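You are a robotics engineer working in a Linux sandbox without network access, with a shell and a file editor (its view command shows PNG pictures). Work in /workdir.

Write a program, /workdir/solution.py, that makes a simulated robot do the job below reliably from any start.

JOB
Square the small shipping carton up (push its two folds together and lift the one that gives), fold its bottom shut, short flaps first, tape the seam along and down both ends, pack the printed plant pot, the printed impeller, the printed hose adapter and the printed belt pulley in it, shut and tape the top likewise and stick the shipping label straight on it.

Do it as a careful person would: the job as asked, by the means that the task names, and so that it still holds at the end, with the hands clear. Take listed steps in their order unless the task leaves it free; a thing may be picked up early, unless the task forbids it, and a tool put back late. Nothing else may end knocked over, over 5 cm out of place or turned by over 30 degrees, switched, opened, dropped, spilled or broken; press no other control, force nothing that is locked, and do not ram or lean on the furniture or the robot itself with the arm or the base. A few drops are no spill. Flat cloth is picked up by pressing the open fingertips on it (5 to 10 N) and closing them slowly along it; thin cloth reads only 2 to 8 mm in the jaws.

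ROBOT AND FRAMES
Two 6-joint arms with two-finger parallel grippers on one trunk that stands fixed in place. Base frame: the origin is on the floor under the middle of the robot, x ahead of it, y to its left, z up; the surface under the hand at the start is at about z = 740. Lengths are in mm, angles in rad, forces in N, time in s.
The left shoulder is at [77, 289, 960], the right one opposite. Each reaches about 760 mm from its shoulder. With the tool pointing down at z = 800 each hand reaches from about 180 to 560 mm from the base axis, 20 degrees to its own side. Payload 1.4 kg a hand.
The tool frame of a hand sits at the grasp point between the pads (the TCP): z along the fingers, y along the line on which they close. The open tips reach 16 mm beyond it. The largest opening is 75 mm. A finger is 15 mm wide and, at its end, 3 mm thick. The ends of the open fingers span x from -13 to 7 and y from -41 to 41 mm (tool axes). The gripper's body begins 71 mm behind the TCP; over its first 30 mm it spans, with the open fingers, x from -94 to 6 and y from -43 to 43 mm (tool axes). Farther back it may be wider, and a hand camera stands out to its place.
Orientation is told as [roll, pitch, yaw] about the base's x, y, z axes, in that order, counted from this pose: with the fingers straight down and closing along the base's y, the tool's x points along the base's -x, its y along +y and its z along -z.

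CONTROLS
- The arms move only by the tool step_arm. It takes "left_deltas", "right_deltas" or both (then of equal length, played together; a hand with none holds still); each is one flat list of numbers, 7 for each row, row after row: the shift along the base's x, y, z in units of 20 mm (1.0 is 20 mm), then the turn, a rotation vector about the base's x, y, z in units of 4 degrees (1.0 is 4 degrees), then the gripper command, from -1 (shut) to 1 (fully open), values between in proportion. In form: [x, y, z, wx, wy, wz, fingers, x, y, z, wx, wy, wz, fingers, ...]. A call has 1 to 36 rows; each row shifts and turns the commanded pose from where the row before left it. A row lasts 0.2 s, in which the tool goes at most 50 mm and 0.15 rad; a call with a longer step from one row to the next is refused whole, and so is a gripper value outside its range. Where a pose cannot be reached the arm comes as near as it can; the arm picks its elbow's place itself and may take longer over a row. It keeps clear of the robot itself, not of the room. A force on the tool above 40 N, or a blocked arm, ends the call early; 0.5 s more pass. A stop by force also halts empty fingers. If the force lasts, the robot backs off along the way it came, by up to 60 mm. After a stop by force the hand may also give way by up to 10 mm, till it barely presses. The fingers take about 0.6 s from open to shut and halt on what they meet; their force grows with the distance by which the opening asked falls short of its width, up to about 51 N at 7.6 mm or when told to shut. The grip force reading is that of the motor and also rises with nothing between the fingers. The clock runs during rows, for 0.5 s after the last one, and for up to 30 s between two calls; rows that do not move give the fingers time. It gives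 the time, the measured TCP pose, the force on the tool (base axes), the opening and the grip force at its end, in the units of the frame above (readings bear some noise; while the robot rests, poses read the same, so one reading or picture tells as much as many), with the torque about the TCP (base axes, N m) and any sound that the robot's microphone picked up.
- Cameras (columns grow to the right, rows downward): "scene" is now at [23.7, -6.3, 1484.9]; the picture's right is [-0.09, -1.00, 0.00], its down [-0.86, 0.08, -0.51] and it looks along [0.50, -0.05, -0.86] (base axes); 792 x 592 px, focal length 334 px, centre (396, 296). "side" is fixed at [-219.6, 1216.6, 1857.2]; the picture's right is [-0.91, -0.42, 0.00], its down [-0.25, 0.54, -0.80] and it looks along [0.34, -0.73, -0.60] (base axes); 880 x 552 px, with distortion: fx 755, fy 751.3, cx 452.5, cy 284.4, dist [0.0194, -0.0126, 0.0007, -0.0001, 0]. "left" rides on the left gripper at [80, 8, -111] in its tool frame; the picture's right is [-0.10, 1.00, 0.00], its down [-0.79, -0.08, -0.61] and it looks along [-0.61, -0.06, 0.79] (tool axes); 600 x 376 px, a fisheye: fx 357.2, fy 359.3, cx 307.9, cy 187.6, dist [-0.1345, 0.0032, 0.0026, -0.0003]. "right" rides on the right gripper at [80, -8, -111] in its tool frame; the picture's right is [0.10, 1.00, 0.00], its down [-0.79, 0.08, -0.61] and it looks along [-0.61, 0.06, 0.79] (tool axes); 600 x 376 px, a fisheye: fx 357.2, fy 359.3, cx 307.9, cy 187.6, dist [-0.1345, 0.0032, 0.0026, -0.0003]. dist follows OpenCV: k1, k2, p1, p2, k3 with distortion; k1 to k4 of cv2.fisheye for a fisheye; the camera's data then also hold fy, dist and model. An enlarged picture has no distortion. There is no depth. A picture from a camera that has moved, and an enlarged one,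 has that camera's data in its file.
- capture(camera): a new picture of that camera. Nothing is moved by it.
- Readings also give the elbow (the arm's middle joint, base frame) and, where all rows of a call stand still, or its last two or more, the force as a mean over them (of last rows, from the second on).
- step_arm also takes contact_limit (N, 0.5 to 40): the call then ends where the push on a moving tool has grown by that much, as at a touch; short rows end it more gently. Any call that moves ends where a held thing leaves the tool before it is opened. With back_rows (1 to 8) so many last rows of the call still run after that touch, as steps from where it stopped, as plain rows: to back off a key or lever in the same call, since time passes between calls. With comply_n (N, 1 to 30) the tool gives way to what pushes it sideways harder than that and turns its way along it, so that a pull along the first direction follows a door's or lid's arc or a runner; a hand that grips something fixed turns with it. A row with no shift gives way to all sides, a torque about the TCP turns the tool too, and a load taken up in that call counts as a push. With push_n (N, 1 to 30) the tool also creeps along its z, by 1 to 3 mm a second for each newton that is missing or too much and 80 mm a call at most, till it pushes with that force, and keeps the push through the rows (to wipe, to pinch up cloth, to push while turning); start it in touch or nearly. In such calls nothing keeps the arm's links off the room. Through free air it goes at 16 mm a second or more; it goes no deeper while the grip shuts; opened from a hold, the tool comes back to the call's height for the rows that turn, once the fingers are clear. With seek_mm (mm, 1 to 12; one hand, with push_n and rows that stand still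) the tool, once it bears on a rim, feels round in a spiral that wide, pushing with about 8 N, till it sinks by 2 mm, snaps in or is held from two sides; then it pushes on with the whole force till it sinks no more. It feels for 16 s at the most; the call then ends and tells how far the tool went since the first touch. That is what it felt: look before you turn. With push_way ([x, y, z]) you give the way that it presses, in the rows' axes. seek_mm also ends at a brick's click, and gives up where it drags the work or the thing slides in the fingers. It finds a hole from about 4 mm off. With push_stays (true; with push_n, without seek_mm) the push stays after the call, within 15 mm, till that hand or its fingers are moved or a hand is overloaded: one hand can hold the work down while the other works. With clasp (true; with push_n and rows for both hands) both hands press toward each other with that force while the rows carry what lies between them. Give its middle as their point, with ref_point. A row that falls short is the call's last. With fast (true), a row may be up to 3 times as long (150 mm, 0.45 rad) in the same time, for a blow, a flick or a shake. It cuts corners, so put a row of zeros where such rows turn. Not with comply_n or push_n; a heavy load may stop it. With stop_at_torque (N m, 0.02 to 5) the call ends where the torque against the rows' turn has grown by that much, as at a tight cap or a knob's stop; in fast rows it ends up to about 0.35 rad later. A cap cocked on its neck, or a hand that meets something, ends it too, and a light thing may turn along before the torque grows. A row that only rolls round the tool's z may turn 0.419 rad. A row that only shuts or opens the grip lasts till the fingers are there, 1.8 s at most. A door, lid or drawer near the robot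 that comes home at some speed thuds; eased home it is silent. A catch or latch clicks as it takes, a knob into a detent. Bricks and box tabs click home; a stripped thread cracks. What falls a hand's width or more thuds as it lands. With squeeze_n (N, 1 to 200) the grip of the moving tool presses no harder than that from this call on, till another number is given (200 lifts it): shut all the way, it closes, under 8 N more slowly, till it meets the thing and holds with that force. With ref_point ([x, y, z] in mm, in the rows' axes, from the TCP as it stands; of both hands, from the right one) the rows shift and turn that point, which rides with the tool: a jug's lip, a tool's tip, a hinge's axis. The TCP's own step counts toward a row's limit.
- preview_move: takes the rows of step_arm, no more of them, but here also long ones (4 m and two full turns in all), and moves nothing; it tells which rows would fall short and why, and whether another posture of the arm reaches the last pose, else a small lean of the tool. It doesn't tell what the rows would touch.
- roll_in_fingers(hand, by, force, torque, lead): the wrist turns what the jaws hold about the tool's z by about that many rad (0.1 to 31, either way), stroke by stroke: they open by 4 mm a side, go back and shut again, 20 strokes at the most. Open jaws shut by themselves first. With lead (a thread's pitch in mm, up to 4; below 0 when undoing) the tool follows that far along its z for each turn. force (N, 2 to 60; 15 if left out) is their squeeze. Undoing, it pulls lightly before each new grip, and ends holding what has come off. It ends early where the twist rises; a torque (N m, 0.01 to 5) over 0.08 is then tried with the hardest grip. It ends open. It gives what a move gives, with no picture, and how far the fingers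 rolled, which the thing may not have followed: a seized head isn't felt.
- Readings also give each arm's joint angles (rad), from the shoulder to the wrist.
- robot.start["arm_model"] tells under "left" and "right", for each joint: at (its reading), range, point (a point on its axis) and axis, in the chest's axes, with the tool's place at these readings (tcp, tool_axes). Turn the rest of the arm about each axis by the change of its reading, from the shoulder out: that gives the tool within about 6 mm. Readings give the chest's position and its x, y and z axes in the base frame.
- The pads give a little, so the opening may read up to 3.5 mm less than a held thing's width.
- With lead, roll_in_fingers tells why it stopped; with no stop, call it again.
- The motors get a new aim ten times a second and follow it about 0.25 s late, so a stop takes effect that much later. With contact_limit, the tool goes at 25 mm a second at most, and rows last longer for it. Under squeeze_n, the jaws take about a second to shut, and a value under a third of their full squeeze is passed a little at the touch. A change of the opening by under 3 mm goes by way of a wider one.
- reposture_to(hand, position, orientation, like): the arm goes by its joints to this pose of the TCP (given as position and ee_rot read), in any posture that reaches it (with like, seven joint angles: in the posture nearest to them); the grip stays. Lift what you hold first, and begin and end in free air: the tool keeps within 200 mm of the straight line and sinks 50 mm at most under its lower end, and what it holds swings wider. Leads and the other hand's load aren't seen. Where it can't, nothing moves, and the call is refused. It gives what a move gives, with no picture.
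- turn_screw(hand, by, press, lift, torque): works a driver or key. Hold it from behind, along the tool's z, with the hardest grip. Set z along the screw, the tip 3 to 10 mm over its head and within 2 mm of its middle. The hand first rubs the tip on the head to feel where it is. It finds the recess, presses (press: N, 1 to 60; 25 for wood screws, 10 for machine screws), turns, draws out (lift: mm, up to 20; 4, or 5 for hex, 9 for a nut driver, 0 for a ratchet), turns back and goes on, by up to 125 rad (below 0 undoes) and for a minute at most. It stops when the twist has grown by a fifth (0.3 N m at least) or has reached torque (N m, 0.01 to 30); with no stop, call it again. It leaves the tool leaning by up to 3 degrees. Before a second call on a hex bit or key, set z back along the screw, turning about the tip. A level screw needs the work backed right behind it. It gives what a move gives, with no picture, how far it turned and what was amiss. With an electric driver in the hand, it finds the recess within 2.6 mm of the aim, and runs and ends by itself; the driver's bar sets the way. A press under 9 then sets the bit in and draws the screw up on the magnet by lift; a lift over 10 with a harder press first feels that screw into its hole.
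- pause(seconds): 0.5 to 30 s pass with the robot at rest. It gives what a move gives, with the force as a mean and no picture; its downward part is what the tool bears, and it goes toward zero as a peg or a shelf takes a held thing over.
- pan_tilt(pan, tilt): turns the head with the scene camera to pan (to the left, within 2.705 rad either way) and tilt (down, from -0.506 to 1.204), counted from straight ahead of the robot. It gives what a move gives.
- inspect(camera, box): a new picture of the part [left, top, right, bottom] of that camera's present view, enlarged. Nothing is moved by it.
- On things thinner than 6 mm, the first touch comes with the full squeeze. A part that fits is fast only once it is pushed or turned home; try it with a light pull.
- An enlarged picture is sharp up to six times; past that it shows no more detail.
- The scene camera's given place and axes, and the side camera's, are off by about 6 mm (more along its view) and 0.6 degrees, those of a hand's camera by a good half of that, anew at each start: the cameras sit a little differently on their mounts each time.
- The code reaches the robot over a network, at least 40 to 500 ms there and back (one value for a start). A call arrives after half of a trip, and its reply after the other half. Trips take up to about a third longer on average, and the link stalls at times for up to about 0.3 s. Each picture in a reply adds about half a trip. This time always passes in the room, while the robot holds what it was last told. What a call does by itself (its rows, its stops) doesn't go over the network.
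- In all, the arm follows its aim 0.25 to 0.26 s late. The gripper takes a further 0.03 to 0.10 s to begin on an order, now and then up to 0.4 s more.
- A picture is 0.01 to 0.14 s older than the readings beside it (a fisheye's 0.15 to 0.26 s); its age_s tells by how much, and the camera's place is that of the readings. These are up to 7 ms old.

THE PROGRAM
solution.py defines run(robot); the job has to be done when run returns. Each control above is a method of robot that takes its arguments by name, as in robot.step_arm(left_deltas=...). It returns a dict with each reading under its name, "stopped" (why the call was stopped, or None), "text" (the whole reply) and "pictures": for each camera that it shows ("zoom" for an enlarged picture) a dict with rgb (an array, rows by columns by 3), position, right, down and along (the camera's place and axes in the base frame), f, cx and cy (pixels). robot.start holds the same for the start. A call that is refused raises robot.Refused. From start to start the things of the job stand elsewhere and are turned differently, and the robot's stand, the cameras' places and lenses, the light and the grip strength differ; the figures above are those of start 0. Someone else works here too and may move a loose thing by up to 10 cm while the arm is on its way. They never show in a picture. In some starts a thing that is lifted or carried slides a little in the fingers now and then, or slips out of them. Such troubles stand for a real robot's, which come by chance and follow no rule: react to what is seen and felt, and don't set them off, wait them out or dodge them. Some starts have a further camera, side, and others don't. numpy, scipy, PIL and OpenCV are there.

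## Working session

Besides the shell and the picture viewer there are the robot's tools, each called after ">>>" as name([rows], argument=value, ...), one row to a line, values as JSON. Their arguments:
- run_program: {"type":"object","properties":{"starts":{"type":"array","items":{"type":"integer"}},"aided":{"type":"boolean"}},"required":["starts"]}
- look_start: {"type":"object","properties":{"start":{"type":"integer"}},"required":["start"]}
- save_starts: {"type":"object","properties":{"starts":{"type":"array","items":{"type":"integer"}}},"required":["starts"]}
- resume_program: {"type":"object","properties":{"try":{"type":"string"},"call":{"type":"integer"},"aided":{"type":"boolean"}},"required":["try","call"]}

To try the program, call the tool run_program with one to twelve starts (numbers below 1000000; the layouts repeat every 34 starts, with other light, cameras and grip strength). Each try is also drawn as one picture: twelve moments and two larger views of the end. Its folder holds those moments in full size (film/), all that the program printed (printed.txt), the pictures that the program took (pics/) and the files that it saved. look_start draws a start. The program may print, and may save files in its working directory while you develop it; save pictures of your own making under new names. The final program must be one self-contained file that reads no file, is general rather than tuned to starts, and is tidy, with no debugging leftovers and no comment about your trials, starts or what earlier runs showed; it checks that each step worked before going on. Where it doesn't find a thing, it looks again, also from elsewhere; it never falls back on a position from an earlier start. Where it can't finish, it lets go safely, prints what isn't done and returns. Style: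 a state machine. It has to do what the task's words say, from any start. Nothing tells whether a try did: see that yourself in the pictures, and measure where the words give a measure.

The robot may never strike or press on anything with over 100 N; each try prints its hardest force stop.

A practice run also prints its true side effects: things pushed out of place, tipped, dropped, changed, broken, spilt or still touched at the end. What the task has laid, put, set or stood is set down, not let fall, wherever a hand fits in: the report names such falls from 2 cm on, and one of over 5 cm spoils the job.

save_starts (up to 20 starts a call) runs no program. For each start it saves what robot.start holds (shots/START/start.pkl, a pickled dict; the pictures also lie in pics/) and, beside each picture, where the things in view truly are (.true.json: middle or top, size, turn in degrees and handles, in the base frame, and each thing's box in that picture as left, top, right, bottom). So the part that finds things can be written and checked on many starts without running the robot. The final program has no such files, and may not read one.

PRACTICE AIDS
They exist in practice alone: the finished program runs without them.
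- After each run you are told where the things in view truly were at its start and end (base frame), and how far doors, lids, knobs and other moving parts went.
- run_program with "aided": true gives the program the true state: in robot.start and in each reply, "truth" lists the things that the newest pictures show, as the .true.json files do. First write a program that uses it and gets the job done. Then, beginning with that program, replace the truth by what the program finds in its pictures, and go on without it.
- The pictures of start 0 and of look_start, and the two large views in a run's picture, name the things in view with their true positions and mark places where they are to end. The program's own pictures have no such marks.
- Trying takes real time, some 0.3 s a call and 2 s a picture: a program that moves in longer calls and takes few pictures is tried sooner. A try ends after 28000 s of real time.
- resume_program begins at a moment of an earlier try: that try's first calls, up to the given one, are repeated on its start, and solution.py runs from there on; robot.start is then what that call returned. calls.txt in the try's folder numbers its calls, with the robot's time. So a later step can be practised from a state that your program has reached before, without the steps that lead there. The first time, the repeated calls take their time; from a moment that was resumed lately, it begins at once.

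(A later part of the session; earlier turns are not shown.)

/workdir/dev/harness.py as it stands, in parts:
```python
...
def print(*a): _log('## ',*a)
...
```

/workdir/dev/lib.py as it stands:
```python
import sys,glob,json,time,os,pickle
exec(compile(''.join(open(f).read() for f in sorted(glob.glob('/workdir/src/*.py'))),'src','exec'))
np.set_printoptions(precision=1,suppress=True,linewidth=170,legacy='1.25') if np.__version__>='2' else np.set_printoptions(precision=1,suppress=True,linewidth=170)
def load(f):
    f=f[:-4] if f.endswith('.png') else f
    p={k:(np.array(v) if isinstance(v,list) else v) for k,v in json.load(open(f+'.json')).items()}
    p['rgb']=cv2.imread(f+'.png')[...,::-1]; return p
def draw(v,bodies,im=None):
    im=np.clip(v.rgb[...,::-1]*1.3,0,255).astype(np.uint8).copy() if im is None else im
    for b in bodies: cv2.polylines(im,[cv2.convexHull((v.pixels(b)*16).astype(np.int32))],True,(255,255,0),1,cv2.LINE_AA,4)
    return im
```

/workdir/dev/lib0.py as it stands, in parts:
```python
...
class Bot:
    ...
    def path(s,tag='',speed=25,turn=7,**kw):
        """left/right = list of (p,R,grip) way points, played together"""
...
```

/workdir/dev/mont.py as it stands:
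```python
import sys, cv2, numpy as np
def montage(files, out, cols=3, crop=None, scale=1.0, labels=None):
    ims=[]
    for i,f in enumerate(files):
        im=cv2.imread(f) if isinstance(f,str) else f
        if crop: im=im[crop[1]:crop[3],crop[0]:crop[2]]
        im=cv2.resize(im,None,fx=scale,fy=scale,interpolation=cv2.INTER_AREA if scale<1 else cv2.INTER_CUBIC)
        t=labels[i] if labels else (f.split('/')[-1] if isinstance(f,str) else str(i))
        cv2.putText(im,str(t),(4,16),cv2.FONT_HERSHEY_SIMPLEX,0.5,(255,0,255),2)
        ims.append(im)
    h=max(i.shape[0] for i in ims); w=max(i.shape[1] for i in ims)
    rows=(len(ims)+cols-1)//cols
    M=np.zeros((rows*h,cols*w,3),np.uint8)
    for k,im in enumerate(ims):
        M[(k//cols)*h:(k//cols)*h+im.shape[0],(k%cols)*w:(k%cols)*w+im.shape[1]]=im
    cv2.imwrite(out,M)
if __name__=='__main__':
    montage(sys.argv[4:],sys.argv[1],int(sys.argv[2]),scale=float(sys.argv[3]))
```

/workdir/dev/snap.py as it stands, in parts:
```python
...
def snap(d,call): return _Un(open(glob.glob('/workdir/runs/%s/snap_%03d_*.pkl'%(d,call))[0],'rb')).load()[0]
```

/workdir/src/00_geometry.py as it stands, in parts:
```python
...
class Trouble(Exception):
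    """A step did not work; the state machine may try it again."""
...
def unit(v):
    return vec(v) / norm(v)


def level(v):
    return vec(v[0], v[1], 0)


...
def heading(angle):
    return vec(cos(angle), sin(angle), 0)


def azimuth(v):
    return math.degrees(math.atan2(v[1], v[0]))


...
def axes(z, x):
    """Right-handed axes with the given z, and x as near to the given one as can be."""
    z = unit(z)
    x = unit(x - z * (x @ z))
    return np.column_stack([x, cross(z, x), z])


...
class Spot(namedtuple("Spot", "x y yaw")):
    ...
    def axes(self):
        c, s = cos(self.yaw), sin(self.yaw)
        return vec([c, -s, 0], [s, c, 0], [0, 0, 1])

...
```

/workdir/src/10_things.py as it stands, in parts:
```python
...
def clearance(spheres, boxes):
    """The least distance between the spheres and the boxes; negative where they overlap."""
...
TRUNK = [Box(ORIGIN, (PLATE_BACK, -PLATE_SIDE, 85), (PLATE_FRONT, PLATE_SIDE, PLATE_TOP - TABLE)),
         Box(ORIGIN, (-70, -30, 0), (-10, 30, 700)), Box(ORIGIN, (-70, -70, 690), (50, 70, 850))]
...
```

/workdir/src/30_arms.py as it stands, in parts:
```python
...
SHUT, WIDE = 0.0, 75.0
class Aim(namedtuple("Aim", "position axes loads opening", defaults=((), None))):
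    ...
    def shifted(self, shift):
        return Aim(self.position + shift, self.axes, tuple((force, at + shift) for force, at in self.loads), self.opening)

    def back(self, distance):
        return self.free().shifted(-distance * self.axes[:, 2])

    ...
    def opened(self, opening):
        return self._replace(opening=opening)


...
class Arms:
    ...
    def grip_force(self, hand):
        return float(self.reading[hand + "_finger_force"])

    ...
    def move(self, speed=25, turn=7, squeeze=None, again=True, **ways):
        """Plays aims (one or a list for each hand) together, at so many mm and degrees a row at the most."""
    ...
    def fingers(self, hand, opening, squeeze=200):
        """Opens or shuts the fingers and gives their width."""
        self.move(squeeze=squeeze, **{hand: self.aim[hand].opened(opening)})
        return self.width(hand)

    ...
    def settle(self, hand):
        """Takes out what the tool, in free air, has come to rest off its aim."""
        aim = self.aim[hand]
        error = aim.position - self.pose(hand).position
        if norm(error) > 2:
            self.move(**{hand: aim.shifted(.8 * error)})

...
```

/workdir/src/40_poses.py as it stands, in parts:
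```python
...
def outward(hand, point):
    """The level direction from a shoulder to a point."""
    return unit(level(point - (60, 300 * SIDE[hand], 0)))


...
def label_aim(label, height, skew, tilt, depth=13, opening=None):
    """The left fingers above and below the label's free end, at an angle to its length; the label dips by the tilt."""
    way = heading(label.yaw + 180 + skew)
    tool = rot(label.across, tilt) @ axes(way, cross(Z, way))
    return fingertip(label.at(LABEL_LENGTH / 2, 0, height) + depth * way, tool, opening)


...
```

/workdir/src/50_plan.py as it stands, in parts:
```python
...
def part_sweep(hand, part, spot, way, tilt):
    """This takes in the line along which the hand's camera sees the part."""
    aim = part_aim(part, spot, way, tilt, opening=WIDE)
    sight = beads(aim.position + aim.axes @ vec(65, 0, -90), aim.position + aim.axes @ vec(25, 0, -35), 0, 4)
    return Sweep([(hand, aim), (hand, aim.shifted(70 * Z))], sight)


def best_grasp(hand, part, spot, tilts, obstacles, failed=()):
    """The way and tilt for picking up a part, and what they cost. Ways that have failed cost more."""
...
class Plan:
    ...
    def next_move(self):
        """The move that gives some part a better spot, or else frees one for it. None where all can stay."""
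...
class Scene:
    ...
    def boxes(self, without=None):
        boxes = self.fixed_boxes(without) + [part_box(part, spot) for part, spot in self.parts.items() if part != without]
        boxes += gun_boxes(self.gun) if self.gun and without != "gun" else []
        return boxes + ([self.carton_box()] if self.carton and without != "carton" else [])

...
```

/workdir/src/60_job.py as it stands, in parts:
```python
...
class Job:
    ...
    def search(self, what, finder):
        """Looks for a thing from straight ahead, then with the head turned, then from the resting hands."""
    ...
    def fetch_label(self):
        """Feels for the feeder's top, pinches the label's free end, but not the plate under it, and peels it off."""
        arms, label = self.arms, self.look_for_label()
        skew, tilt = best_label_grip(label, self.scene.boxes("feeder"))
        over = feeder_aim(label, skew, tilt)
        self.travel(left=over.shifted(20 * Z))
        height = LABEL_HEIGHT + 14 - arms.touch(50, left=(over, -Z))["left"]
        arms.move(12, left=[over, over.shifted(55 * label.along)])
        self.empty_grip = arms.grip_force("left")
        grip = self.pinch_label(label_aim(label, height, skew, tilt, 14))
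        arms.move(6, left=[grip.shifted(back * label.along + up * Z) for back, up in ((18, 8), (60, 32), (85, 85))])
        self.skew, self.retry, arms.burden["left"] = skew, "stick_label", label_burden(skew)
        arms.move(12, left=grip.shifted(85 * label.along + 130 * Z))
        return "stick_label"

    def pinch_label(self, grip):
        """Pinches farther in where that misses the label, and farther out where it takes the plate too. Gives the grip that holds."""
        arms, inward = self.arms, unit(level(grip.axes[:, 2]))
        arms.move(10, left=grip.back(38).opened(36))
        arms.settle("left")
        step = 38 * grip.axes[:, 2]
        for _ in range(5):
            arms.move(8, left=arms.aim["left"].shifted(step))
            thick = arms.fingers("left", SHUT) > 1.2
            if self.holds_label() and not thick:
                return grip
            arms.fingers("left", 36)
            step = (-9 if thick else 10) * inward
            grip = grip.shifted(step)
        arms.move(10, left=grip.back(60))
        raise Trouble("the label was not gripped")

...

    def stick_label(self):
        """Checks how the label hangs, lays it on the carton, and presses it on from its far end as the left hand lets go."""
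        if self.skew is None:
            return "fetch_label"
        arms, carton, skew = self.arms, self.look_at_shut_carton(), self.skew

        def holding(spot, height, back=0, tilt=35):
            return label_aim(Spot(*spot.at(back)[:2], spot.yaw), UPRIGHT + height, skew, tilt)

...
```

View /workdir/view/a.png

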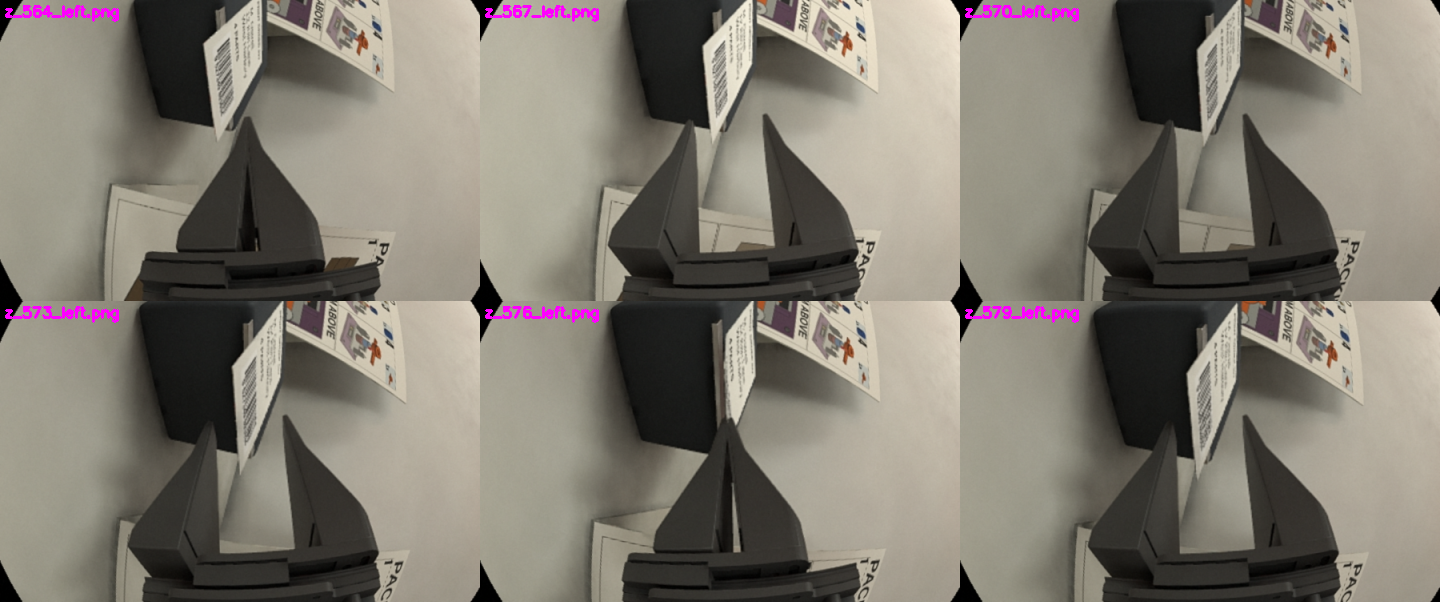

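```bash
cd /workdir; cat > /tmp/show.py <<'E'
import re,sys
def show(f,names):
    s=open('/workdir/src/'+f+'.py').read()
    for n in names:
        m=re.search(r'^( *)(?:def|class) '+n+r'\b.*?(?=^\1(?:def |class )|^[A-Za-z#]|\Z)',s,re.S|re.M)
        print(m.group(0).rstrip()+'\n')
show(sys.argv[1],sys.argv[2:])
E
grep -n "^def \|^class \|^[A-Z_]* *[=,]" src/50_plan.py | cut -c1-150; python3 /tmp/show.py 50_plan Sweep best_grasp; python3 /tmp/show.py 60_job reach_round pick set_aside make_room; grep -n "def arm_spheres" -A28 src/30_arms.py; grep -n "^HAND_\|^GRIPPER\|^LOWEST\|^HIGHEST" -A3 src/30_arms.py | head -40; cat dev/snap.py
```

```text
4:MOST_MOVES = 9                          # of parts, to make room
7:class Sweep:
23:def shortfall(value, wanted):
27:def cheapest(cost, candidates):
32:def squaring_sweep(flat):
39:def dragged(*spots):
44:def drag_route(flat, goal, obstacles):
55:def packing_poses(carton, part):
60:def square_on_sweep(carton):
71:def taping_sweep(carton):
80:def gun_sweep(gun, grips):
85:def best_gun_grip(spots, obstacles):
90:def part_sweep(hand, part, spot, way, tilt):
97:def best_grasp(hand, part, spot, tilts, obstacles, failed=()):
112:def best_label_grip(label, obstacles):
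122:def best_plan(scene):
129:class Plan:
252:class Scene:
class Sweep:
    """The room that some poses take up, with the carton's or the gun's own, and how near they come to the arms' limits."""

    def __init__(self, poses, *clouds):
        self.reach, spheres = 999, []
        for hand, aim, *burden in poses:
            q, spare = joints(hand, aim)
            self.reach = min(self.reach, spare)
            spheres.append(arm_spheres(hand, q, aim.opening or SHUT, *burden))
        self.spheres = np.vstack(spheres + list(clouds))

    def cost(self, obstacles, room=22, trunk_room=14):
        return shortfall(self.reach, 35) + 6 * shortfall(self.reach, 12) \
            + shortfall(clearance(self.spheres, TRUNK), trunk_room) + shortfall(clearance(self.spheres, obstacles), room)

def best_grasp(hand, part, spot, tilts, obstacles, failed=()):
    """The way and tilt for picking up a part, and what they cost. Ways that have failed cost more."""
    natural = azimuth(outward(hand, spot.origin))

    def cost(choice):
        turn, tilt = choice
        way = heading(natural + turn)
        sweep = part_sweep(hand, part, spot, way, tilt)
        return sweep.cost(obstacles, 16, 30) + 10 * shortfall(clearance(sweep.spheres, obstacles), 4) \
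            + (turn / 20) ** 2 + abs(tilt - 8) / 5 + sum(200 for other in failed if other @ way > cos(10))

    (turn, tilt), least = cheapest(cost, [(turn, tilt) for turn in range(-120, 121, 15) for tilt in tilts])
    return heading(natural + turn), tilt, least

    def reach_round(self, hand, aim_of, spot, refine, thing):
        """Brings the open fingers round a thing, by the hand's camera and by the feel of the table.

        aim_of(spot) is the grip on it. Gives that grip as it turned out, or None where the thing is not at the spot.
        """
        arms = self.arms
        self.travel(**{hand: aim_of(spot).shifted(66 * Z)})
        seen = refine(self.eyes.from_hand(hand), spot, None)
        if seen and 15 < seen.off(spot)[0] < 45:
            spot = seen
            self.travel(thing, **{hand: aim_of(spot).shifted(66 * Z)})
            seen = refine(self.eyes.from_hand(hand), spot, None)
        if not seen or seen.off(spot)[0] > 15:
            return None
        spot = Spot(*(spot.origin + .6 * (seen.origin - spot.origin - arms.beyond(hand, arms.aim[hand])))[:2], spot.yaw)
        height = 14
        for _ in range(2):              # a touch well above the table may be a finger that has landed on the thing
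            grip = aim_of(spot)
            low = grip.shifted((TABLE + height + 12 - grip.tip[2]) * Z)
            arms.move(12, **{hand: [low.shifted(22 * Z), low]})
            height += 12 - arms.touch(height + 40, **{hand: (low, -Z)})[hand] - 7 * abs(grip.axes[2, 0])
            arms.move(**{hand: grip.shifted((height + 5) * Z)})
            spot = seen = refine(self.eyes.from_hand(hand), seen, height)
            if not seen or norm(aim_of(seen).tip - grip.tip) > 25:
                arms.move(15, **{hand: low.shifted(50 * Z)})
                return None
            if height < 10:
                break
        grip = aim_of(seen).shifted((height + 3) * Z)
        arms.move(8, **{hand: grip})
        arms.settle(hand)
        return grip

    def pick(self, hand, part, tilt):
        """Picks a part up. Where room is tight, the fingers open only a little wider than it."""
        arms, scene, spot = self.arms, self.scene, self.scene.parts[part]
        way, _, cost = best_grasp(hand, part, spot, (tilt,), scene.boxes(part), self.failed_ways)
        self.failed_ways.append(way)
        opening = WIDE if cost < 250 else 2 * part_size(part)[0] + 11
        try:
            grip = self.reach_round(hand, lambda at: part_aim(part, at, way, tilt, 0, opening), spot,
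                                    lambda view, at, height: refine_part(view, part, at, height), part)
        finally:
            del scene.parts[part]
        if not grip:
            raise Trouble(f"the {part.name} was not under the hand")
        self.carried, arms.burden[hand], self.failed_ways = Move(hand, part, spot, tilt), part_burden(part, tilt), []
        arms.fingers(hand, SHUT, 22)
        arms.move(15, **{hand: grip.shifted(70 * Z).opened(SHUT)})
        self.check_carried()

    def set_aside(self, move):
        self.pick(move.hand, move.part, move.tilt)
        self.stand_part(move.spot)
        self.rest(move.hand)

    def make_room(self):
        """Sets aside the parts that stand where the work is to be done, one at a time."""
        move = self.visits["make_room", self.top] <= MOST_MOVES and self.plan.next_move()
        if move:
            self.set_aside(move)
            return "make_room"
        return "align" if self.plan.gun_stays else "fetch_gun"

96:def arm_spheres(hand, q, opening=SHUT, burden=None):
97-    """Spheres round an arm, from the shoulder out, its hand and what that carries."""
98-    tool, (_, shoulder, elbow, knuckle, wrist, _), turns, forearm = links(hand, q)
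99-    share = np.arange(6)[:, None] / 5
100-    centres = np.vstack([shoulder + share[1:] * (elbow - shoulder), forearm + share * (knuckle - forearm),
101-                         (knuckle + wrist) / 2, wrist, wrist + 50 * SIDE[hand] * turns[4]])
102-    held = HAND_SPHERES[round(opening / 5)]
103-    held = held.copy() if burden is None else np.vstack([held, burden.spheres])
104-    held[:, :3] = tool.position + held[:, :3] @ tool.axes.T
105-    return np.vstack([np.column_stack([centres, ARM_RADII]), held])
106-
107-
108-ARM_RADII = vec([36, 36, 36, 40, 42] + [38] * 6 + [40, 33, 34])
109-HAND_SPHERES = [hand_spheres(opening) for opening in range(0, 80, 5)]
110-
111-
112-def within_reach(hand, aim):
113-    """The aim, leaning about its fingertips as far as the wrist's range asks for, and rolled a little if need be."""
114-    for _ in range(5):
115-        q = joints(hand, aim)[0]
116-        pitch, _, roll = (q - np.clip(q, LOWEST + .025, HIGHEST - .025))[3:]
117-        excess = vec(.5 * pitch, 0, roll * (abs(roll) < .15))
118-        if norm(excess) < .0015:
119-            break
120-        axes = Rotation.from_rotvec(-excess @ links(hand, q)[2][3:]).as_matrix() @ aim.axes
121-        aim = aim._replace(position=aim.tip - TIP * axes[:, 2], axes=axes)
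122-    return aim
123-
124-
3:LOWEST = vec(-2.583, -1.536, .035, -1.536, .035, -2.059)
4:HIGHEST = vec(3.019, 2.059, 3.054, 1.536, 3.107, 2.059)
5-STIFFNESS = vec(80, 80, 80, 10, 10, 10)                     # N m per rad
6-MOST_LEAD = (40.0, 3.0)                                     # mm, and mm per N: an arm whose command leads by much more counts as blocked
7-UPPER_ARM, FOREARM, FOREARM_BEND = 264.0, math.hypot(245, 60), math.atan2(60, 245)
--
109:HAND_SPHERES = [hand_spheres(opening) for opening in range(0, 80, 5)]
110-
111-
112-def within_reach(hand, aim):
# snap(run_dir, name) -> job with a dummy robot
exec(open('/workdir/dev/lib.py').read())
class _Un(pickle.Unpickler):
    def persistent_load(s,k): return None if k=='robot' else globals()[k[6:]] if k[0]=='c' else next(p for p in PARTS if p.name==k[5:])
def snap(d,call): return _Un(open(glob.glob('/workdir/runs/%s/snap_%03d_*.pkl'%(d,call))[0],'rb')).load()[0]
```

```bash
cd /workdir; python3 /tmp/show.py 30_arms hand_spheres; python3 /tmp/show.py 50_plan part_sweep shortfall; python3 /tmp/show.py 40_poses part_aim; grep -n "TILTS" src/*.py | head; cat > /tmp/g.py <<'E'
exec(open('/workdir/dev/snap.py').read())
j=snap('128_start35',8); sc=j.scene
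m=j.plan.next_move(); print(m.hand,m.part.name,m.tilt,m.spot)
part=m.part; spot=sc.parts[part]; print(spot, sc.feeder)
nat=azimuth(outward('left',spot.origin)); print('natural',nat)
obs=sc.boxes(part)
for tilt in (-15,-5,8,20):
    row=[]
    for turn in range(-150,151,15):
        sw=part_sweep('left',part,spot,heading(nat+turn),tilt)
        row.append('%d:r%d c%d t%d'%(turn,sw.reach,clearance(sw.spheres,obs),clearance(sw.spheres,TRUNK)))
    print(tilt,' | '.join(row))
w,t,c=best_grasp('left',part,spot,(m.tilt,),obs); print(azimuth(w)-nat,t,c)
w2,t,c=best_grasp('left',part,spot,(m.tilt,),obs,[w]); print(azimuth(w2)-nat,t,c)
w3,t,c=best_grasp('left',part,spot,(m.tilt,),obs,[w,w2]); print(azimuth(w3)-nat,t,c)
E
python3 /tmp/g.py; sed -n 1,40p runs/128_start69/log.txt | cut -c1-150
```

```text
def hand_spheres(opening):
    fingers = [(x, side * (opening / 2 + y), z, r) for side in (1, -1) for x, y, z, r in
               ((-3, 0, 8, 8), (-12, 2, -12, 13), (-8, 8, -45, 15), (-40, 11, -42, 15), (-72, 12, -58, 17))]
    return np.vstack([beads((-44, 0, -166), (-44, 0, -105), 32, 3), beads((10, 0, -110), (62, 0, -112), 10, 4), [(80, 0, -113, 22)],
                      [(x, y, -86, 23) for x in (-75, -44, -12) for y in (-24, 24)], fingers])

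def part_sweep(hand, part, spot, way, tilt):
    """This takes in the line along which the hand's camera sees the part."""
    aim = part_aim(part, spot, way, tilt, opening=WIDE)
    sight = beads(aim.position + aim.axes @ vec(65, 0, -90), aim.position + aim.axes @ vec(25, 0, -35), 0, 4)
    return Sweep([(hand, aim), (hand, aim.shifted(70 * Z))], sight)

def shortfall(value, wanted):
    return max(0, wanted - value) ** 2

def part_aim(part, spot, way, tilt, height=0, opening=None):
    """The fingers round a part, the tool leaning along a way with its camera trailing."""
    return Aim(spot.at(0, 0, height + part.grip + TIP * cos(tilt)), axes(leaning(way, tilt), -way), (), opening)

src/40_poses.py:167:TILTS = (-20, -5, 8, 20, 35, 47)    # beyond these, the hand or its camera would meet the table
src/50_plan.py:237:        grasps = {hand: best_grasp(hand, part, spot, TILTS, now) for hand in HANDS}
left impeller -5 Spot(x=519.7829791962126, y=366.0418127220182, yaw=0)
Spot(x=262.26033770619, y=302.6127124793273, yaw=0) Spot(x=387.9098336732741, y=301.8558650316214, yaw=-161.134445810924)
natural 0.7400811959748484
-15 -150:r-50 c14 t-8 | -135:r18 c10 t-2 | -120:r56 c2 t7 | -105:r78 c-7 t22 | -90:r100 c-14 t43 | -75:r120 c-14 t55 | -60:r137 c-23 t62 | -45:r137 c-37 t52 | -30:r130 c-37 t44 | -15:r126 c-37 t40 | 0:r124 c-22 t38 | 15:r126 c-37 t40 | 30:r130 c-37 t45 | 45:r137 c-37 t53 | 60:r137 c-24 t63 | 75:r120 c-18 t54 | 90:r100 c-8 t40 | 105:r78 c-5 t20 | 120:r56 c3 t5 | 135:r18 c12 t-3 | 150:r-50 c19 t-8
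-5 -150:r-74 c9 t0 | -135:r-9 c9 t2 | -120:r49 c-1 t10 | -105:r75 c-11 t24 | -90:r89 c-18 t43 | -75:r102 c-18 t52 | -60:r113 c-21 t50 | -45:r123 c-22 t36 | -30:r130 c-22 t25 | -15:r134 c-22 t18 | 0:r135 c-19 t16 | 15:r134 c-22 t19 | 30:r130 c-22 t26 | 45:r123 c-22 t37 | 60:r113 c-21 t52 | 75:r102 c-19 t52 | 90:r89 c-15 t41 | 105:r75 c-4 t23 | 120:r49 c2 t9 | 135:r-9 c12 t2 | 150:r-74 c12 t0
8 -150:r-101 c6 t11 | -135:r-45 c0 t11 | -120:r10 c-9 t17 | -105:r64 c-17 t28 | -90:r82 c-19 t42 | -75:r84 c-21 t50 | -60:r86 c-20 t38 | -45:r88 c-16 t18 | -30:r89 c-13 t3 | -15:r90 c-8 t-5 | 0:r90 c-8 t-8 | 15:r90 c-11 t-4 | 30:r89 c-21 t4 | 45:r88 c-21 t20 | 60:r86 c-17 t40 | 75:r84 c-19 t49 | 90:r82 c-19 t41 | 105:r64 c-13 t26 | 120:r10 c-1 t16 | 135:r-45 c5 t11 | 150:r-101 c4 t12
20 -150:r-124 c-3 t25 | -135:r-75 c-7 t22 | -120:r-25 c-16 t25 | -105:r26 c-18 t31 | -90:r81 c-19 t42 | -75:r75 c-21 t47 | -60:r67 c-21 t28 | -45:r59 c-11 t5 | -30:r54 c-6 t-12 | -15:r50 c1 t-23 | 0:r49 c2 t-27 | 15:r50 c0 t-22 | 30:r54 c-13 t-11 | 45:r59 c-21 t7 | 60:r67 c-21 t30 | 75:r75 c-19 t47 | 90:r81 c-18 t41 | 105:r26 c-18 t30 | 120:r-25 c-10 t24 | 135:r-75 c0 t22 | 150:r-124 c-7 t25
120.0 -5 640.0509211782097
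120.0 -5 840.0509211782097
120.0 -5 1040.0509211782096
== survey call 0
#1 3s survey:209 tra |l 394,300,1218 e0,0,-2 F-2,0,-6 w0.0 |r 394,-300,1218 e0,0,-1 F-2,2,-4 w0.0
   > find_flat #5 350,69,177 | 350,69,742 y-3.0 t0
   > find_gun #6 552,-332,4 | None
   > find_gun #7 555,-332,4 | None
   > find_label #8 363,294,-161 | 364,294,815 y-72.0 t0
plan 476,-110,90 416,-50,90 446,-80,139 248,-393,-100 bench 198,442,0 board 638,-15,2 mount [-1.1 -1.9  1.2 -0.1 -0.2  0.4]
== make_room call 8
#9 37s reach_roun:250 tra |l 265,306,811 e4,2,2 F3,-2,2 w65.0
   > refine_part #11 impeller 261,320,0 from 260,305,0 | 262,307,753 y165.0 t0
   ! left hand out of reach, approached as far as the arm can: row 2 (row 2: the arm would meet the robot's body; short by 11.0 mm and 0.0 rad)
#12 40s reach_roun:263 rea |l 265,305,810 e0,0,0 F-4,1,12 w64.8
##  make_room: the move ended early: a pose was out of reach
== recover call 12
#14 44s draw_back:121 dra |l 257,305,854 e-7,-1,-11 F0,0,-2 w65.0
#15 49s let_go:102 tra |l 389,302,1205 e-5,2,-15 F1,3,-5 w65.0
   > resync left -5,2,-15 -> 0,1,0 time_s: 50.3 left_position: [378.1, 300.4, 1224.4] left_ee_r
#17 51s let_go:102 tra |r 394,-300,1219 e0,0,-1 F0,0,0 w0.0
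   > resync right 0,0,-1 -> 0,0,-1 time_s: 52.4 left_position: [378.1, 300.5, 1224.5] left_ee_r
#19 53s let_go:108 tra |l 394,301,1220 e0,1,0 F0,0,-2 w65.0 |r 394,-300,1219 e0,0,-1 F-1,0,-1 w0.0
== make_room call 20
#21 60s reach_roun:250 tra |l 262,304,810 e1,1,1 F0,0,0 w65.0
   > refine_part #23 impeller 261,321,0 from 260,304,0 | 262,307,753 y165.0 t0
#24 62s reach_roun:254 tra |l 260,319,808 e-1,0,-1 F0,-2,-1 w65.0
   > refine_part #26 impeller 262,319,0 from 261,321,0 | 262,307,753 y165.0 t0
   ! left hand out of reach, approached as far as the arm can: row 2 (row 2: the arm would meet the robot's body; short by 11.0 mm and 0.0 rad)
#27 65s reach_roun:263 rea |l 262,320,800 e0,0,0 F0,0,2 w65.0
##  make_room: the move ended early: a pose was out of reach
== recover call 27
#29 69s draw_back:121 dra |l 261,319,852 e-1,-2,-3 F0,1,-1 w65.0
#30 74s let_go:102 tra |l 396,301,1215 e2,1,-5 F-1,-1,-4 w65.0
   > resync left 2,1,-5 -> 1,-1,-2 time_s: 75.4 left_position: [379.2, 299.3, 1221.9] left_ee_r
#32 76s let_go:102 tra |r 394,-300,1219 e0,0,-1 F0,0,0 w0.0
   > resync right 0,0,-1 -> 0,0,-1 time_s: 77.4 left_position: [379.2, 299.3, 1222.0] left_ee_r
#34 78s let_go:108 tra |l 395,300,1218 e1,0,-2 F-2,-2,-5 w65.0 |r 394,-300,1219 e0,0,-1 F1,0,0 w0.0
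== make_room call 35
#36 84s reach_roun:250 tra |l 266,303,812 e6,0,3 F0,2,6 w65.0
   > refine_part #38 impeller 263,319,0 from 260,304,0 | 262,307,753 y165.0 t0
   ! stopped in row 4 (left hand): the force on the tool passed its limit at 62 N (the readings are from after the stop); the commanded pose is now th
#39 87s reach_roun:263 rea |l 257,298,811 e0,0,0 F-1,2,1 w67.4
```

```bash
cd /workdir/runs/128_start35/pics; python3 /workdir/dev/mont.py /workdir/view/a.png 3 .6 008_zoom.png 012_zoom.png 027_zoom.png 034_zoom.png 060_zoom.png 069_zoom.png
```

```text
(no output)
```

View /workdir/view/a.png

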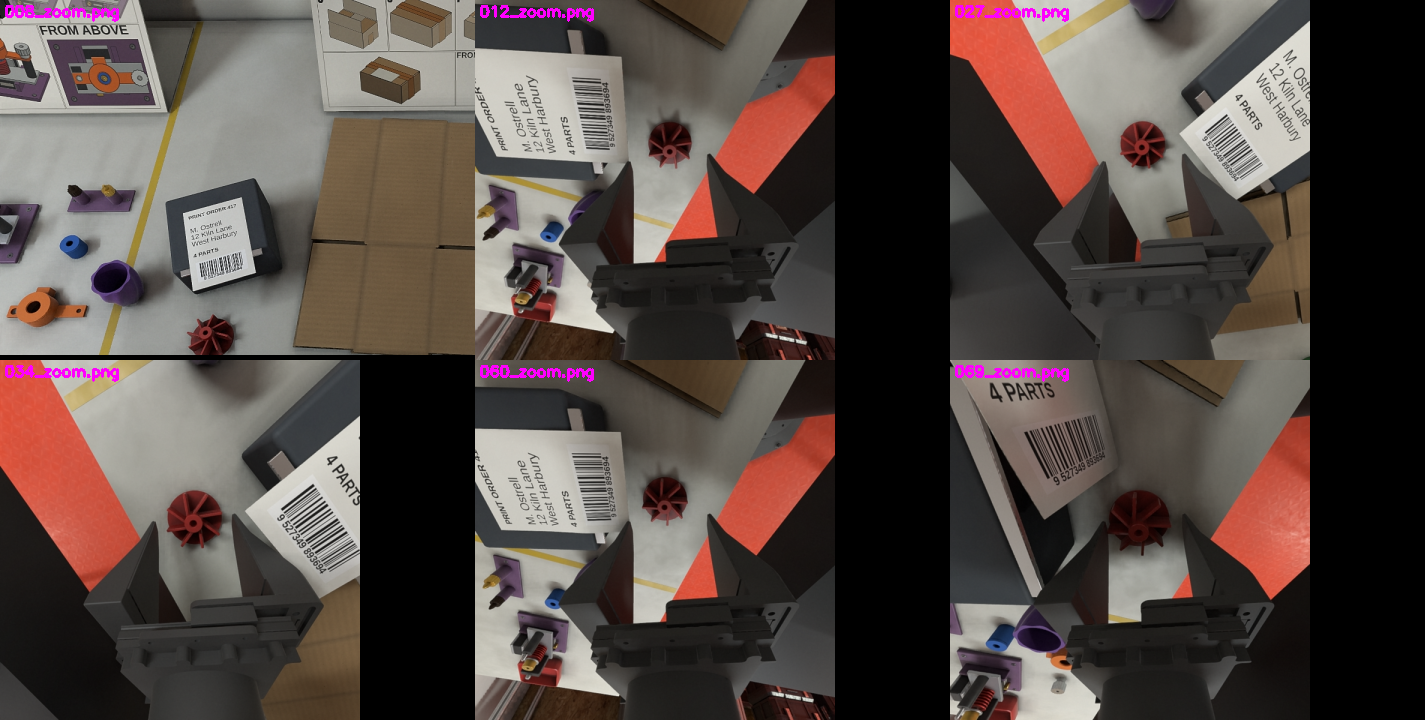

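```bash
cd /workdir; cat > /tmp/e.py <<'E'
import sys; sys.path.insert(0,'/workdir/dev'); from ed import *
s=open('/workdir/src/60_job.py').read()
a=s.index('    def pinch_label(self, grip):'); b=s.index('    def stick_label(self):')
s=s[:a]+'''    def pinch_label(self, grip, empty_force):
        """Pinches farther in where that takes only the label's edge, or nothing, and farther out where it takes the plate too.

        A hold on the edge shows only in the force of the fingers. Gives the grip that holds.
        """
        arms, inward, met_plate = self.arms, unit(level(grip.axes[:, 2])), False
        arms.move(10, left=grip.back(38).opened(36))
        arms.settle("left")
        step = 38 * grip.axes[:, 2]
        for _ in range(6):
            arms.move(8, left=arms.aim["left"].shifted(step))
            width = arms.fingers("left", SHUT)
            felt, thick = abs(arms.grip_force("left") - empty_force) > 5, width > 1.2
            if not thick and (width > .05 or felt and met_plate):
                return grip
            arms.fingers("left", 36)
            step = (-7 if thick else 4 if met_plate else 7 if felt else 12) * inward
            grip, met_plate = grip.shifted(step), met_plate or thick
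        arms.move(10, left=grip.back(60))
        raise Trouble("the label was not gripped")

'''+s[b:]
s=s.replace('''        self.empty_grip = arms.grip_force("left")
        grip = self.pinch_label(label_aim(label, height, skew, tilt, 14))
''','''        grip = self.pinch_label(label_aim(label, height, skew, tilt, 19), arms.grip_force("left"))
''')
open('/workdir/src/60_job.py','w').write(s)
E
python3 /tmp/e.py; grep -n "empty_grip\|holds_label" src/*.py; sed -n 18,36p src/60_job.py; sed -n 1,30p runs/128_start41/log.txt | cut -c1-150; ls runs/128_start41/pics | grep png | head -20 | tr '\n' ' '
```

```text
src/60_job.py:32:        self.empty_grip = None          # the force of its shut fingers with nothing between them
src/60_job.py:92:        if self.skew is not None and not self.holds_label():
    def __init__(self, robot):
        self.arms = Arms(robot)
        self.eyes = Eyes(robot, self.arms)
        self.scene = Scene()
        self.plan = self.gun_home = None
        self.state = self.retry = "survey"
        self.visits = Counter()
        self.undone = list(STEPS)
        self.top = UPSIDE_DOWN          # the height of the face that is being shut
        self.short = dict.fromkeys(HANDS, 0)            # about how far its short flaps are folded in
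        self.hold = None                # how the left hand holds the long flaps down
        self.grip = None                # how the right hand holds the gun
        self.carried = None             # the part that a hand holds, with the move that would put it back
        self.skew = None                # how the left hand holds the label
        self.empty_grip = None          # the force of its shut fingers with nothing between them
        self.fallen_in = None           # a part that left the hand over the carton
        self.failed_ways = []           # of reaching round the part that is to be picked up
        self.packed = []

== survey call 0
#1 3s survey:209 tra |l 394,301,1218 e1,1,-2 F0,0,1 w0.0 |r 393,-300,1219 e-1,0,-1 F0,1,1 w0.0
   > find_flat #5 519,-299,47 | 520,-298,742 y-134.0 t0
   > find_gun #6 321,-610,-47 | None
   > find_gun #7 322,-611,-47 | None
   > find_label #8 765,-140,-157 | 766,-141,815 y-66.0 t0
##  survey: the belt pulley was not found
== recover call 19
#21 24s let_go:102 tra |l 394,300,1219 e0,0,-1 F1,0,0 w0.0
   > resync left 0,0,-1 -> 0,0,0 time_s: 25.5 left_position: [378.1, 300.2, 1224.3] left_ee_r
#23 26s let_go:102 tra |r 393,-300,1218 e-1,0,-2 F-1,0,1 w0.0
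   > resync right -1,0,-2 -> 0,1,-2 time_s: 27.8 left_position: [378.1, 300.2, 1224.3] left_ee_r
#25 29s let_go:108 tra |l 394,301,1220 e0,1,0 F0,-1,2 w0.0 |r 393,-299,1219 e0,1,-1 F-1,0,-6 w0.0
== survey call 25
#26 30s survey:209 tra |l 394,301,1220 e0,1,0 F1,0,1 w0.0 |r 393,-299,1219 e0,1,-1 F-1,0,-2 w0.0
   > find_flat #30 521,-299,47 | 520,-298,742 y-134.0 t0
   > find_gun #31 322,-611,-47 | None
   > find_gun #32 323,-611,-47 | None
   > find_label #33 765,-140,-157 | 766,-141,815 y-66.0 t0
##  survey: the belt pulley was not found
== recover call 44
#46 51s let_go:102 tra |l 394,301,1220 e0,1,0 F2,0,1 w0.0
   > resync left 0,1,0 -> 0,1,0 time_s: 52.4 left_position: [378.1, 300.5, 1223.8] left_ee_r
#48 53s let_go:102 tra |r 393,-299,1220 e-1,1,0 F0,0,-1 w0.0
   > resync right -1,1,0 -> -1,1,0 time_s: 54.7 left_position: [378.1, 300.5, 1223.8] left_ee_r
#50 56s let_go:108 tra |l 394,301,1219 e0,1,-1 F0,-1,-1 w0.0 |r 393,-299,1220 e-1,1,0 F-1,-1,-1 w0.0
== survey call 50
#51 57s survey:209 tra |l 393,300,1219 e-1,0,-1 F-1,-1,0 w0.0 |r 393,-300,1220 e-1,0,0 F0,0,0 w0.0
   > find_flat #55 520,-297,47 | 520,-298,742 y-134.0 t0
   > find_gun #56 322,-610,-47 | None
000_left.png 000_right.png 000_scene.png 000_side.png 003_scene.png 005_scene.png 006_scene.png 007_zoom.png 008_zoom.png 009_scene.png 011_scene.png 013_scene.png 015_scene.png 017_zoom.png 019_zoom.png 030_scene.png 032_scene.png 033_scene.png 034_zoom.png 035_zoom.png 
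```

View /workdir/runs/128_start41/pics/006_scene.png

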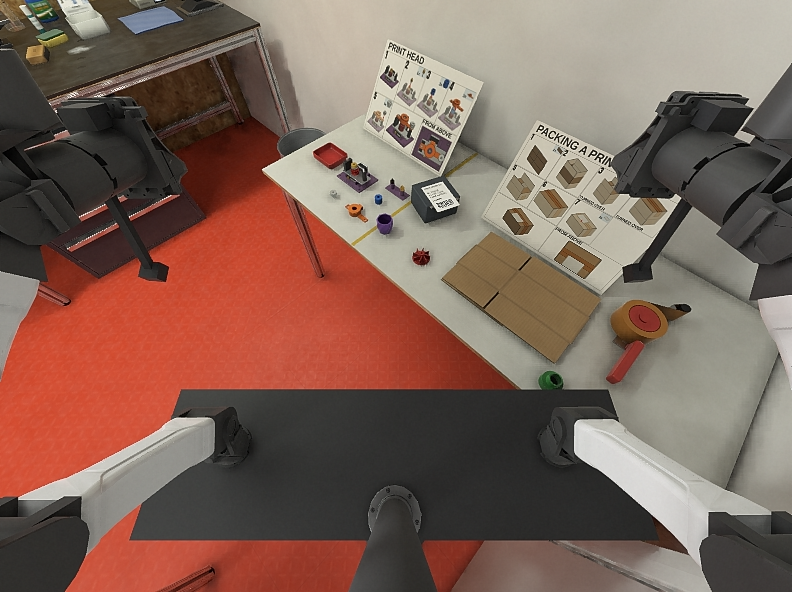

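```bash
cd /workdir; python3 /tmp/show.py 60_job let_go draw_back look_for_lost stand_part check_carried set_down survey; sed -n '/^class Plan/,/^class Scene/p' src/50_plan.py; python3 /tmp/show.py 50_plan Scene
```

```text
    def let_go(self):
        """Draws the hands back, puts down what they still hold and brings them to rest."""
        arms = self.arms
        arms.pause(1.5)
        if self.grip and arms.width("right") < 10:
            self.grip = arms.burden["right"] = None
        if self.carried and arms.width(self.carried.hand) < 10:
            self.fallen_in = self.carried.part if self.over_carton(arms.pose(self.carried.hand).tip, 10) else None
            arms.burden[self.carried.hand] = self.carried = None
        if self.skew is not None and not self.holds_label():
            self.skew = arms.burden["left"] = None
        hands = ("right",) if self.hold else HANDS
        if self.hold:
            arms.move(8, left=self.hold)
        for hand in hands:
            with suppress(Trouble):
                self.draw_back(hand)
        for hand in sorted(hands, key=lambda hand: bool(arms.burden[hand])):
            with suppress(Trouble):
                self.rest(hand)
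            arms.resync(hand)
        if self.grip:
            self.lay_gun(self.plan.parking)
        if self.carried:
            self.stand_part(self.carried.spot)
        self.rest(*hands)

    def draw_back(self, hand):
        """Frees the fingers of a sheet that they pinch, or lifts the hand off the work and out of the carton."""
        arms, here = self.arms, self.arms.pose(hand)
        if norm(here.position - rest_aim(hand).position) < 40:
            return
        if not arms.burden[hand] and arms.opening[hand] == SHUT and 1 < arms.width(hand) < 6:
            arms.move(8, **{hand: here})
            arms.fingers(hand, 22)
            arms.move(15, **{hand: here.back(70)})
        else:
            rim = TABLE + self.scene.carton_size[1][2] if self.over_carton(here.tip, -5) else TABLE
            arms.move(12, **{hand: [here.back(10), here.back(10).shifted(max(45, rim + 35 - here.tip[2]) * Z)]})

    def look_for_lost(self, part):
        """A part that has left the hand is on the table, or in the carton if it was over that."""
        try:
            self.look_for_part(part)
        except Trouble:
            if part != self.fallen_in:
                raise
        if self.retry == "pack" and (part not in self.scene.parts or self.over_carton(self.scene.parts[part].origin, 20)):
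            self.scene.parts.pop(part, None)
            self.packed.append(part)

    def stand_part(self, spot):
        """Stands the part that is carried on the table."""
        hand, part, _, tilt = self.carried
        way, _, _ = best_grasp(hand, part, spot, (tilt,), self.scene.boxes())
        self.travel(**{hand: part_aim(part, spot, way, tilt, 60)})
        self.set_down(hand, part_aim(part, spot, way, tilt, 10))
        self.scene.parts[part] = spot
        self.arms.move(**{hand: part_aim(part, spot, way, tilt, 75)})

    def check_carried(self):
        if self.arms.width(self.carried.hand) < 10:
            raise Trouble(f"the {self.carried.part.name} is not in the hand")

    def set_down(self, hand, aim):
        """Lowers a part from just above till it stands, and lets go."""
        arms = self.arms
        arms.move(12, **{hand: aim.shifted(8 * Z)})
        depth = arms.touch(**{hand: (aim, -Z)})[hand]
        arms.move(**{hand: aim.shifted((1 - depth) * Z)})
        self.check_carried()
        self.carried = arms.burden[hand] = None
        arms.fingers(hand, min(WIDE, arms.width(hand) + 12))

    def survey(self):
        scene = self.scene
        self.travel(**{hand: rest_aim(hand).opened(SHUT) for hand in HANDS})
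        view = self.eyes.calibrate()
        scene.bench = find_bench(view) or self.search("table", find_bench)
        scene.carton = find_flat(view, scene.bench) or self.search("carton", lambda other: find_flat(other, scene.bench))
        self.look_for_gun()
        self.look_for_label()
        for part in PARTS:
            self.look_for_part(part, view)
        view.hide([scene.carton.put(corners(FLAT_LOW, FLAT_HIGH))])
        scene.board = find_board(view, scene.bench)
        self.plan = best_plan(scene)
        return "make_room"

class Plan:
    """Stations for squaring the carton, for two-handed work and for taping, and a spot for laying the gun down in between.

    The stations keep clear of a spot of the gun. If that is where it lies, it stays there till the carton is squared.
    """

    def __init__(self, scene, gun):
        self.scene, self.gun_stays = scene, gun == scene.gun
        self.avoided = gun_boxes(gun) if gun else []
        self.fixed = scene.fixed_boxes()
        self.parts = [part_box(part, spot) for part, spot in scene.parts.items()]
        self.grips = (best_gun_grip([scene.gun], self.fixed), REVERSED_GRIP)
        self.square_on = self.station(self.square_on_cost, Spot(425, 0, SQUARE_ON))
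        self.taping = self.station(self.taping_cost, Spot(450, -80, ASLANT))
        self.squaring = self.station(self.squaring_cost, scene.carton._replace(yaw=SQUARE_ON))
        if self.squaring_cost(scene.carton) < self.squaring_cost(self.squaring) + 60:
            self.squaring = scene.carton
        turned = [cloud(self.square_on.towards(self.taping, share), (-END, -FLANK, 0), (END, FLANK, 10)) for share in (.3, .6)]
        route = drag_route(scene.carton, self.squaring, self.fixed)
        self.later = np.vstack([square_on_sweep(self.square_on).spheres, taping_sweep(self.taping).spheres, *turned])
        self.work = np.vstack([squaring_sweep(self.squaring).spheres, dragged(scene.carton, *route), self.later])
        self.parking = self.parking_spot(self.later if self.gun_stays else self.work)
        self.avoided = gun_boxes(scene.gun if self.gun_stays else self.parking)
        self.busy = np.vstack([self.work, gun_sweep(self.parking, self.grips).spheres, gun_sweep(scene.gun, self.grips[:1]).spheres])

    def cost(self):
        """This takes in what the parts will cost once room has been made."""
        found = dict(self.scene.parts)
        for move in islice(iter(self.next_move, None), MOST_MOVES):
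            self.scene.parts[move.part] = move.spot
        cost = sum(self.part_cost(part, spot) for part, spot in self.scene.parts.items())
        self.scene.parts = found
        cost += self.square_on_cost(self.square_on) + self.taping_cost(self.taping) + self.squaring_cost(self.squaring)
        if self.gun_stays:
            return cost + self.parking_cost(self.parking, self.later) + 30 * shortfall(clearance(self.work, self.avoided), 10) + 200
        return cost + self.parking_cost(self.parking, self.work)

    def inland(self, point):
        """How far a point lies behind the table's front edge."""
        return (point - self.scene.bench.origin) @ self.scene.bench.along

    def in_the_way(self, spheres, room=14):
        return sum(120 for box in self.parts if clearance(spheres, [box]) < room)

    def station_cost(self, sweep, spot, inland):
        return sweep.cost(self.fixed) + shortfall(clearance(sweep.spheres, self.avoided), 22) + self.in_the_way(sweep.spheres) \
            + 3 * shortfall(self.inland(spot.origin), inland)

    def square_on_cost(self, carton):
        return self.station_cost(square_on_sweep(carton), carton, FLANK + 15)

    def taping_cost(self, carton):
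        return self.station_cost(taping_sweep(carton), carton, 130)

    def squaring_cost(self, flat):
        return self.station_cost(squaring_sweep(flat), flat, 135) + shortfall(8, abs(wrap(flat.yaw - SQUARE_ON)))

    @staticmethod
    def station(cost_of, liked):
        def cost(spot):
            return cost_of(spot) + (spot.off(liked)[0] / 12) ** 2

        best = cheapest(cost, [Spot(x, y, liked.yaw) for x in range(390, 520, 30) for y in range(-180, 121, 40)])[0]
        return cheapest(cost, [Spot(best.x + x, best.y + y, liked.yaw) for x in range(-20, 21, 8) for y in range(-20, 21, 10)])[0]

    def parking_cost(self, gun, work):
        if min(self.inland(gun.at(along)) for along in (-130, 130)) < 25 or clearance(gun.put(GUN_SPHERES + vec(0, 0, GUN_HALF, 0)), self.fixed) < 5:
            return 1e6
        sweep = gun_sweep(gun, self.grips)
        carton = Box(self.taping, (-END, -FLANK, 0), (END, FLANK, UPSIDE_DOWN))
        room = clearance(work, gun_boxes(gun))
        tightest = min(room, clearance(sweep.spheres, self.fixed))
        return sweep.cost(self.fixed + [carton]) + self.in_the_way(sweep.spheres, 28) + shortfall(room, 22) + 30 * shortfall(tightest, 8)

    def parking_spot(self, work):
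        def cost(gun):
            return self.parking_cost(gun, work)

        spots = [Spot(x, y, yaw) for x in range(260, 621, 45) for y in range(-540, -259, 45) for yaw in (*range(-130, -50, 15), *range(45, 125, 15))]
        return cheapest(cost, [Spot(good.x + x, good.y + y, good.yaw + yaw) for good in sorted(spots, key=cost)[:4]
                               for x in range(-24, 25, 12) for y in range(-24, 25, 12) for yaw in (-7, 0, 7)])[0]

    def part_cost(self, part, spot):
        """How badly a part at a spot hinders the work, or is out of reach when its turn comes."""
        others = [part_box(other, at) for other, at in self.scene.parts.items() if PARTS.index(other) > PARTS.index(part)]
        carton = Box(self.square_on, (-END - 35, -FLANK, 0), (END + 35, FLANK, UPSIDE_DOWN))
        grasp = best_grasp(part.hand, part, spot, (SLOTS[part].tilt,), self.fixed + others + gun_boxes(self.parking) + [carton])[2]
        return grasp + 4 * shortfall(clearance(self.busy, [part_box(part, spot)]), 16)

    def next_move(self):
        """The move that gives some part a better spot, or else frees one for it. None where all can stay."""
        parts, move = self.scene.parts, next(filter(None, map(self.better_spot, PARTS)), None)
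        for part, other in permutations(PARTS, 2):
            if not move and part.hand == other.hand and self.part_cost(part, parts[part]) > 600:
                spot = parts.pop(other)
                wanted = self.better_spot(part)
                parts[other] = spot
                if wanted and wanted.spot.off(spot)[0] < 75:
                    move = self.better_spot(other, [part_box(part, wanted.spot)])
        return move

    def better_spot(self, part, reserved=()):
        """The move of a part that hinders the work or stands in some reserved boxes. None where it can stay."""
        spot, bench = self.scene.parts[part], self.scene.bench
        present = self.part_cost(part, spot) + 400 * len(reserved)
        if present < 200:
            return None
        now = self.scene.boxes(without=part)
        grasps = {hand: best_grasp(hand, part, spot, TILTS, now) for hand in HANDS}
        hand = min(HANDS, key=lambda side: grasps[side][2] + 400 * (side != part.hand))
        spots = [Spot(*bench.at(ahead, right)[:2], 0) for ahead in range(42, 400, 28) for right in range(20, 960, 28)]
        spots = [s for s in spots if clearance(np.r_[s.at(0, 0, 20), 27][None], [*now, *reserved]) > 14
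                 and all(190 < norm(level(s.origin - (60, 300 * SIDE[side], 0))) < (560 if side == part.hand else 645) for side in (hand, part.hand))]
        spots = sorted(spots, key=lambda s: 4 * shortfall(clearance(self.busy, [part_box(part, s)]), 25) + s.off(spot)[0] / 10)[:36]
        if not spots:
            return None
        later = {s: self.part_cost(part, s) + s.off(spot)[0] / 10 for s in spots}
        picking = {tilt: best_grasp(hand, part, spot, (tilt,), now)[2] - grasps[hand][2] for tilt in (grasps[hand][1], SLOTS[part].tilt)}
        move, cost = cheapest(lambda move: picking[move.tilt] + best_grasp(hand, part, move.spot, (move.tilt,), now)[2] + later[move.spot],
                              [Move(hand, part, s, tilt) for s in sorted(spots, key=later.get)[:16] for tilt in picking])
        return move if cost < .8 * present else None


class Scene:
class Scene:
    """Where the things are, as last seen or left."""

    def __init__(self):
        self.bench = self.board = self.feeder = self.gun = self.carton = None
        self.carton_size = (FLAT_LOW, FLAT_HIGH)
        self.parts = {}

    def fixed_boxes(self, without=None):
        boxes = room_boxes(self.bench) if self.bench else []
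        boxes += [board_box(self.board)] if self.board else []
        return boxes + (feeder_boxes(self.feeder) if self.feeder and without != "feeder" else [])

    def boxes(self, without=None):
        boxes = self.fixed_boxes(without) + [part_box(part, spot) for part, spot in self.parts.items() if part != without]
        boxes += gun_boxes(self.gun) if self.gun and without != "gun" else []
        return boxes + ([self.carton_box()] if self.carton and without != "carton" else [])

    def carton_box(self):
        return Box(self.carton, *self.carton_size)
```

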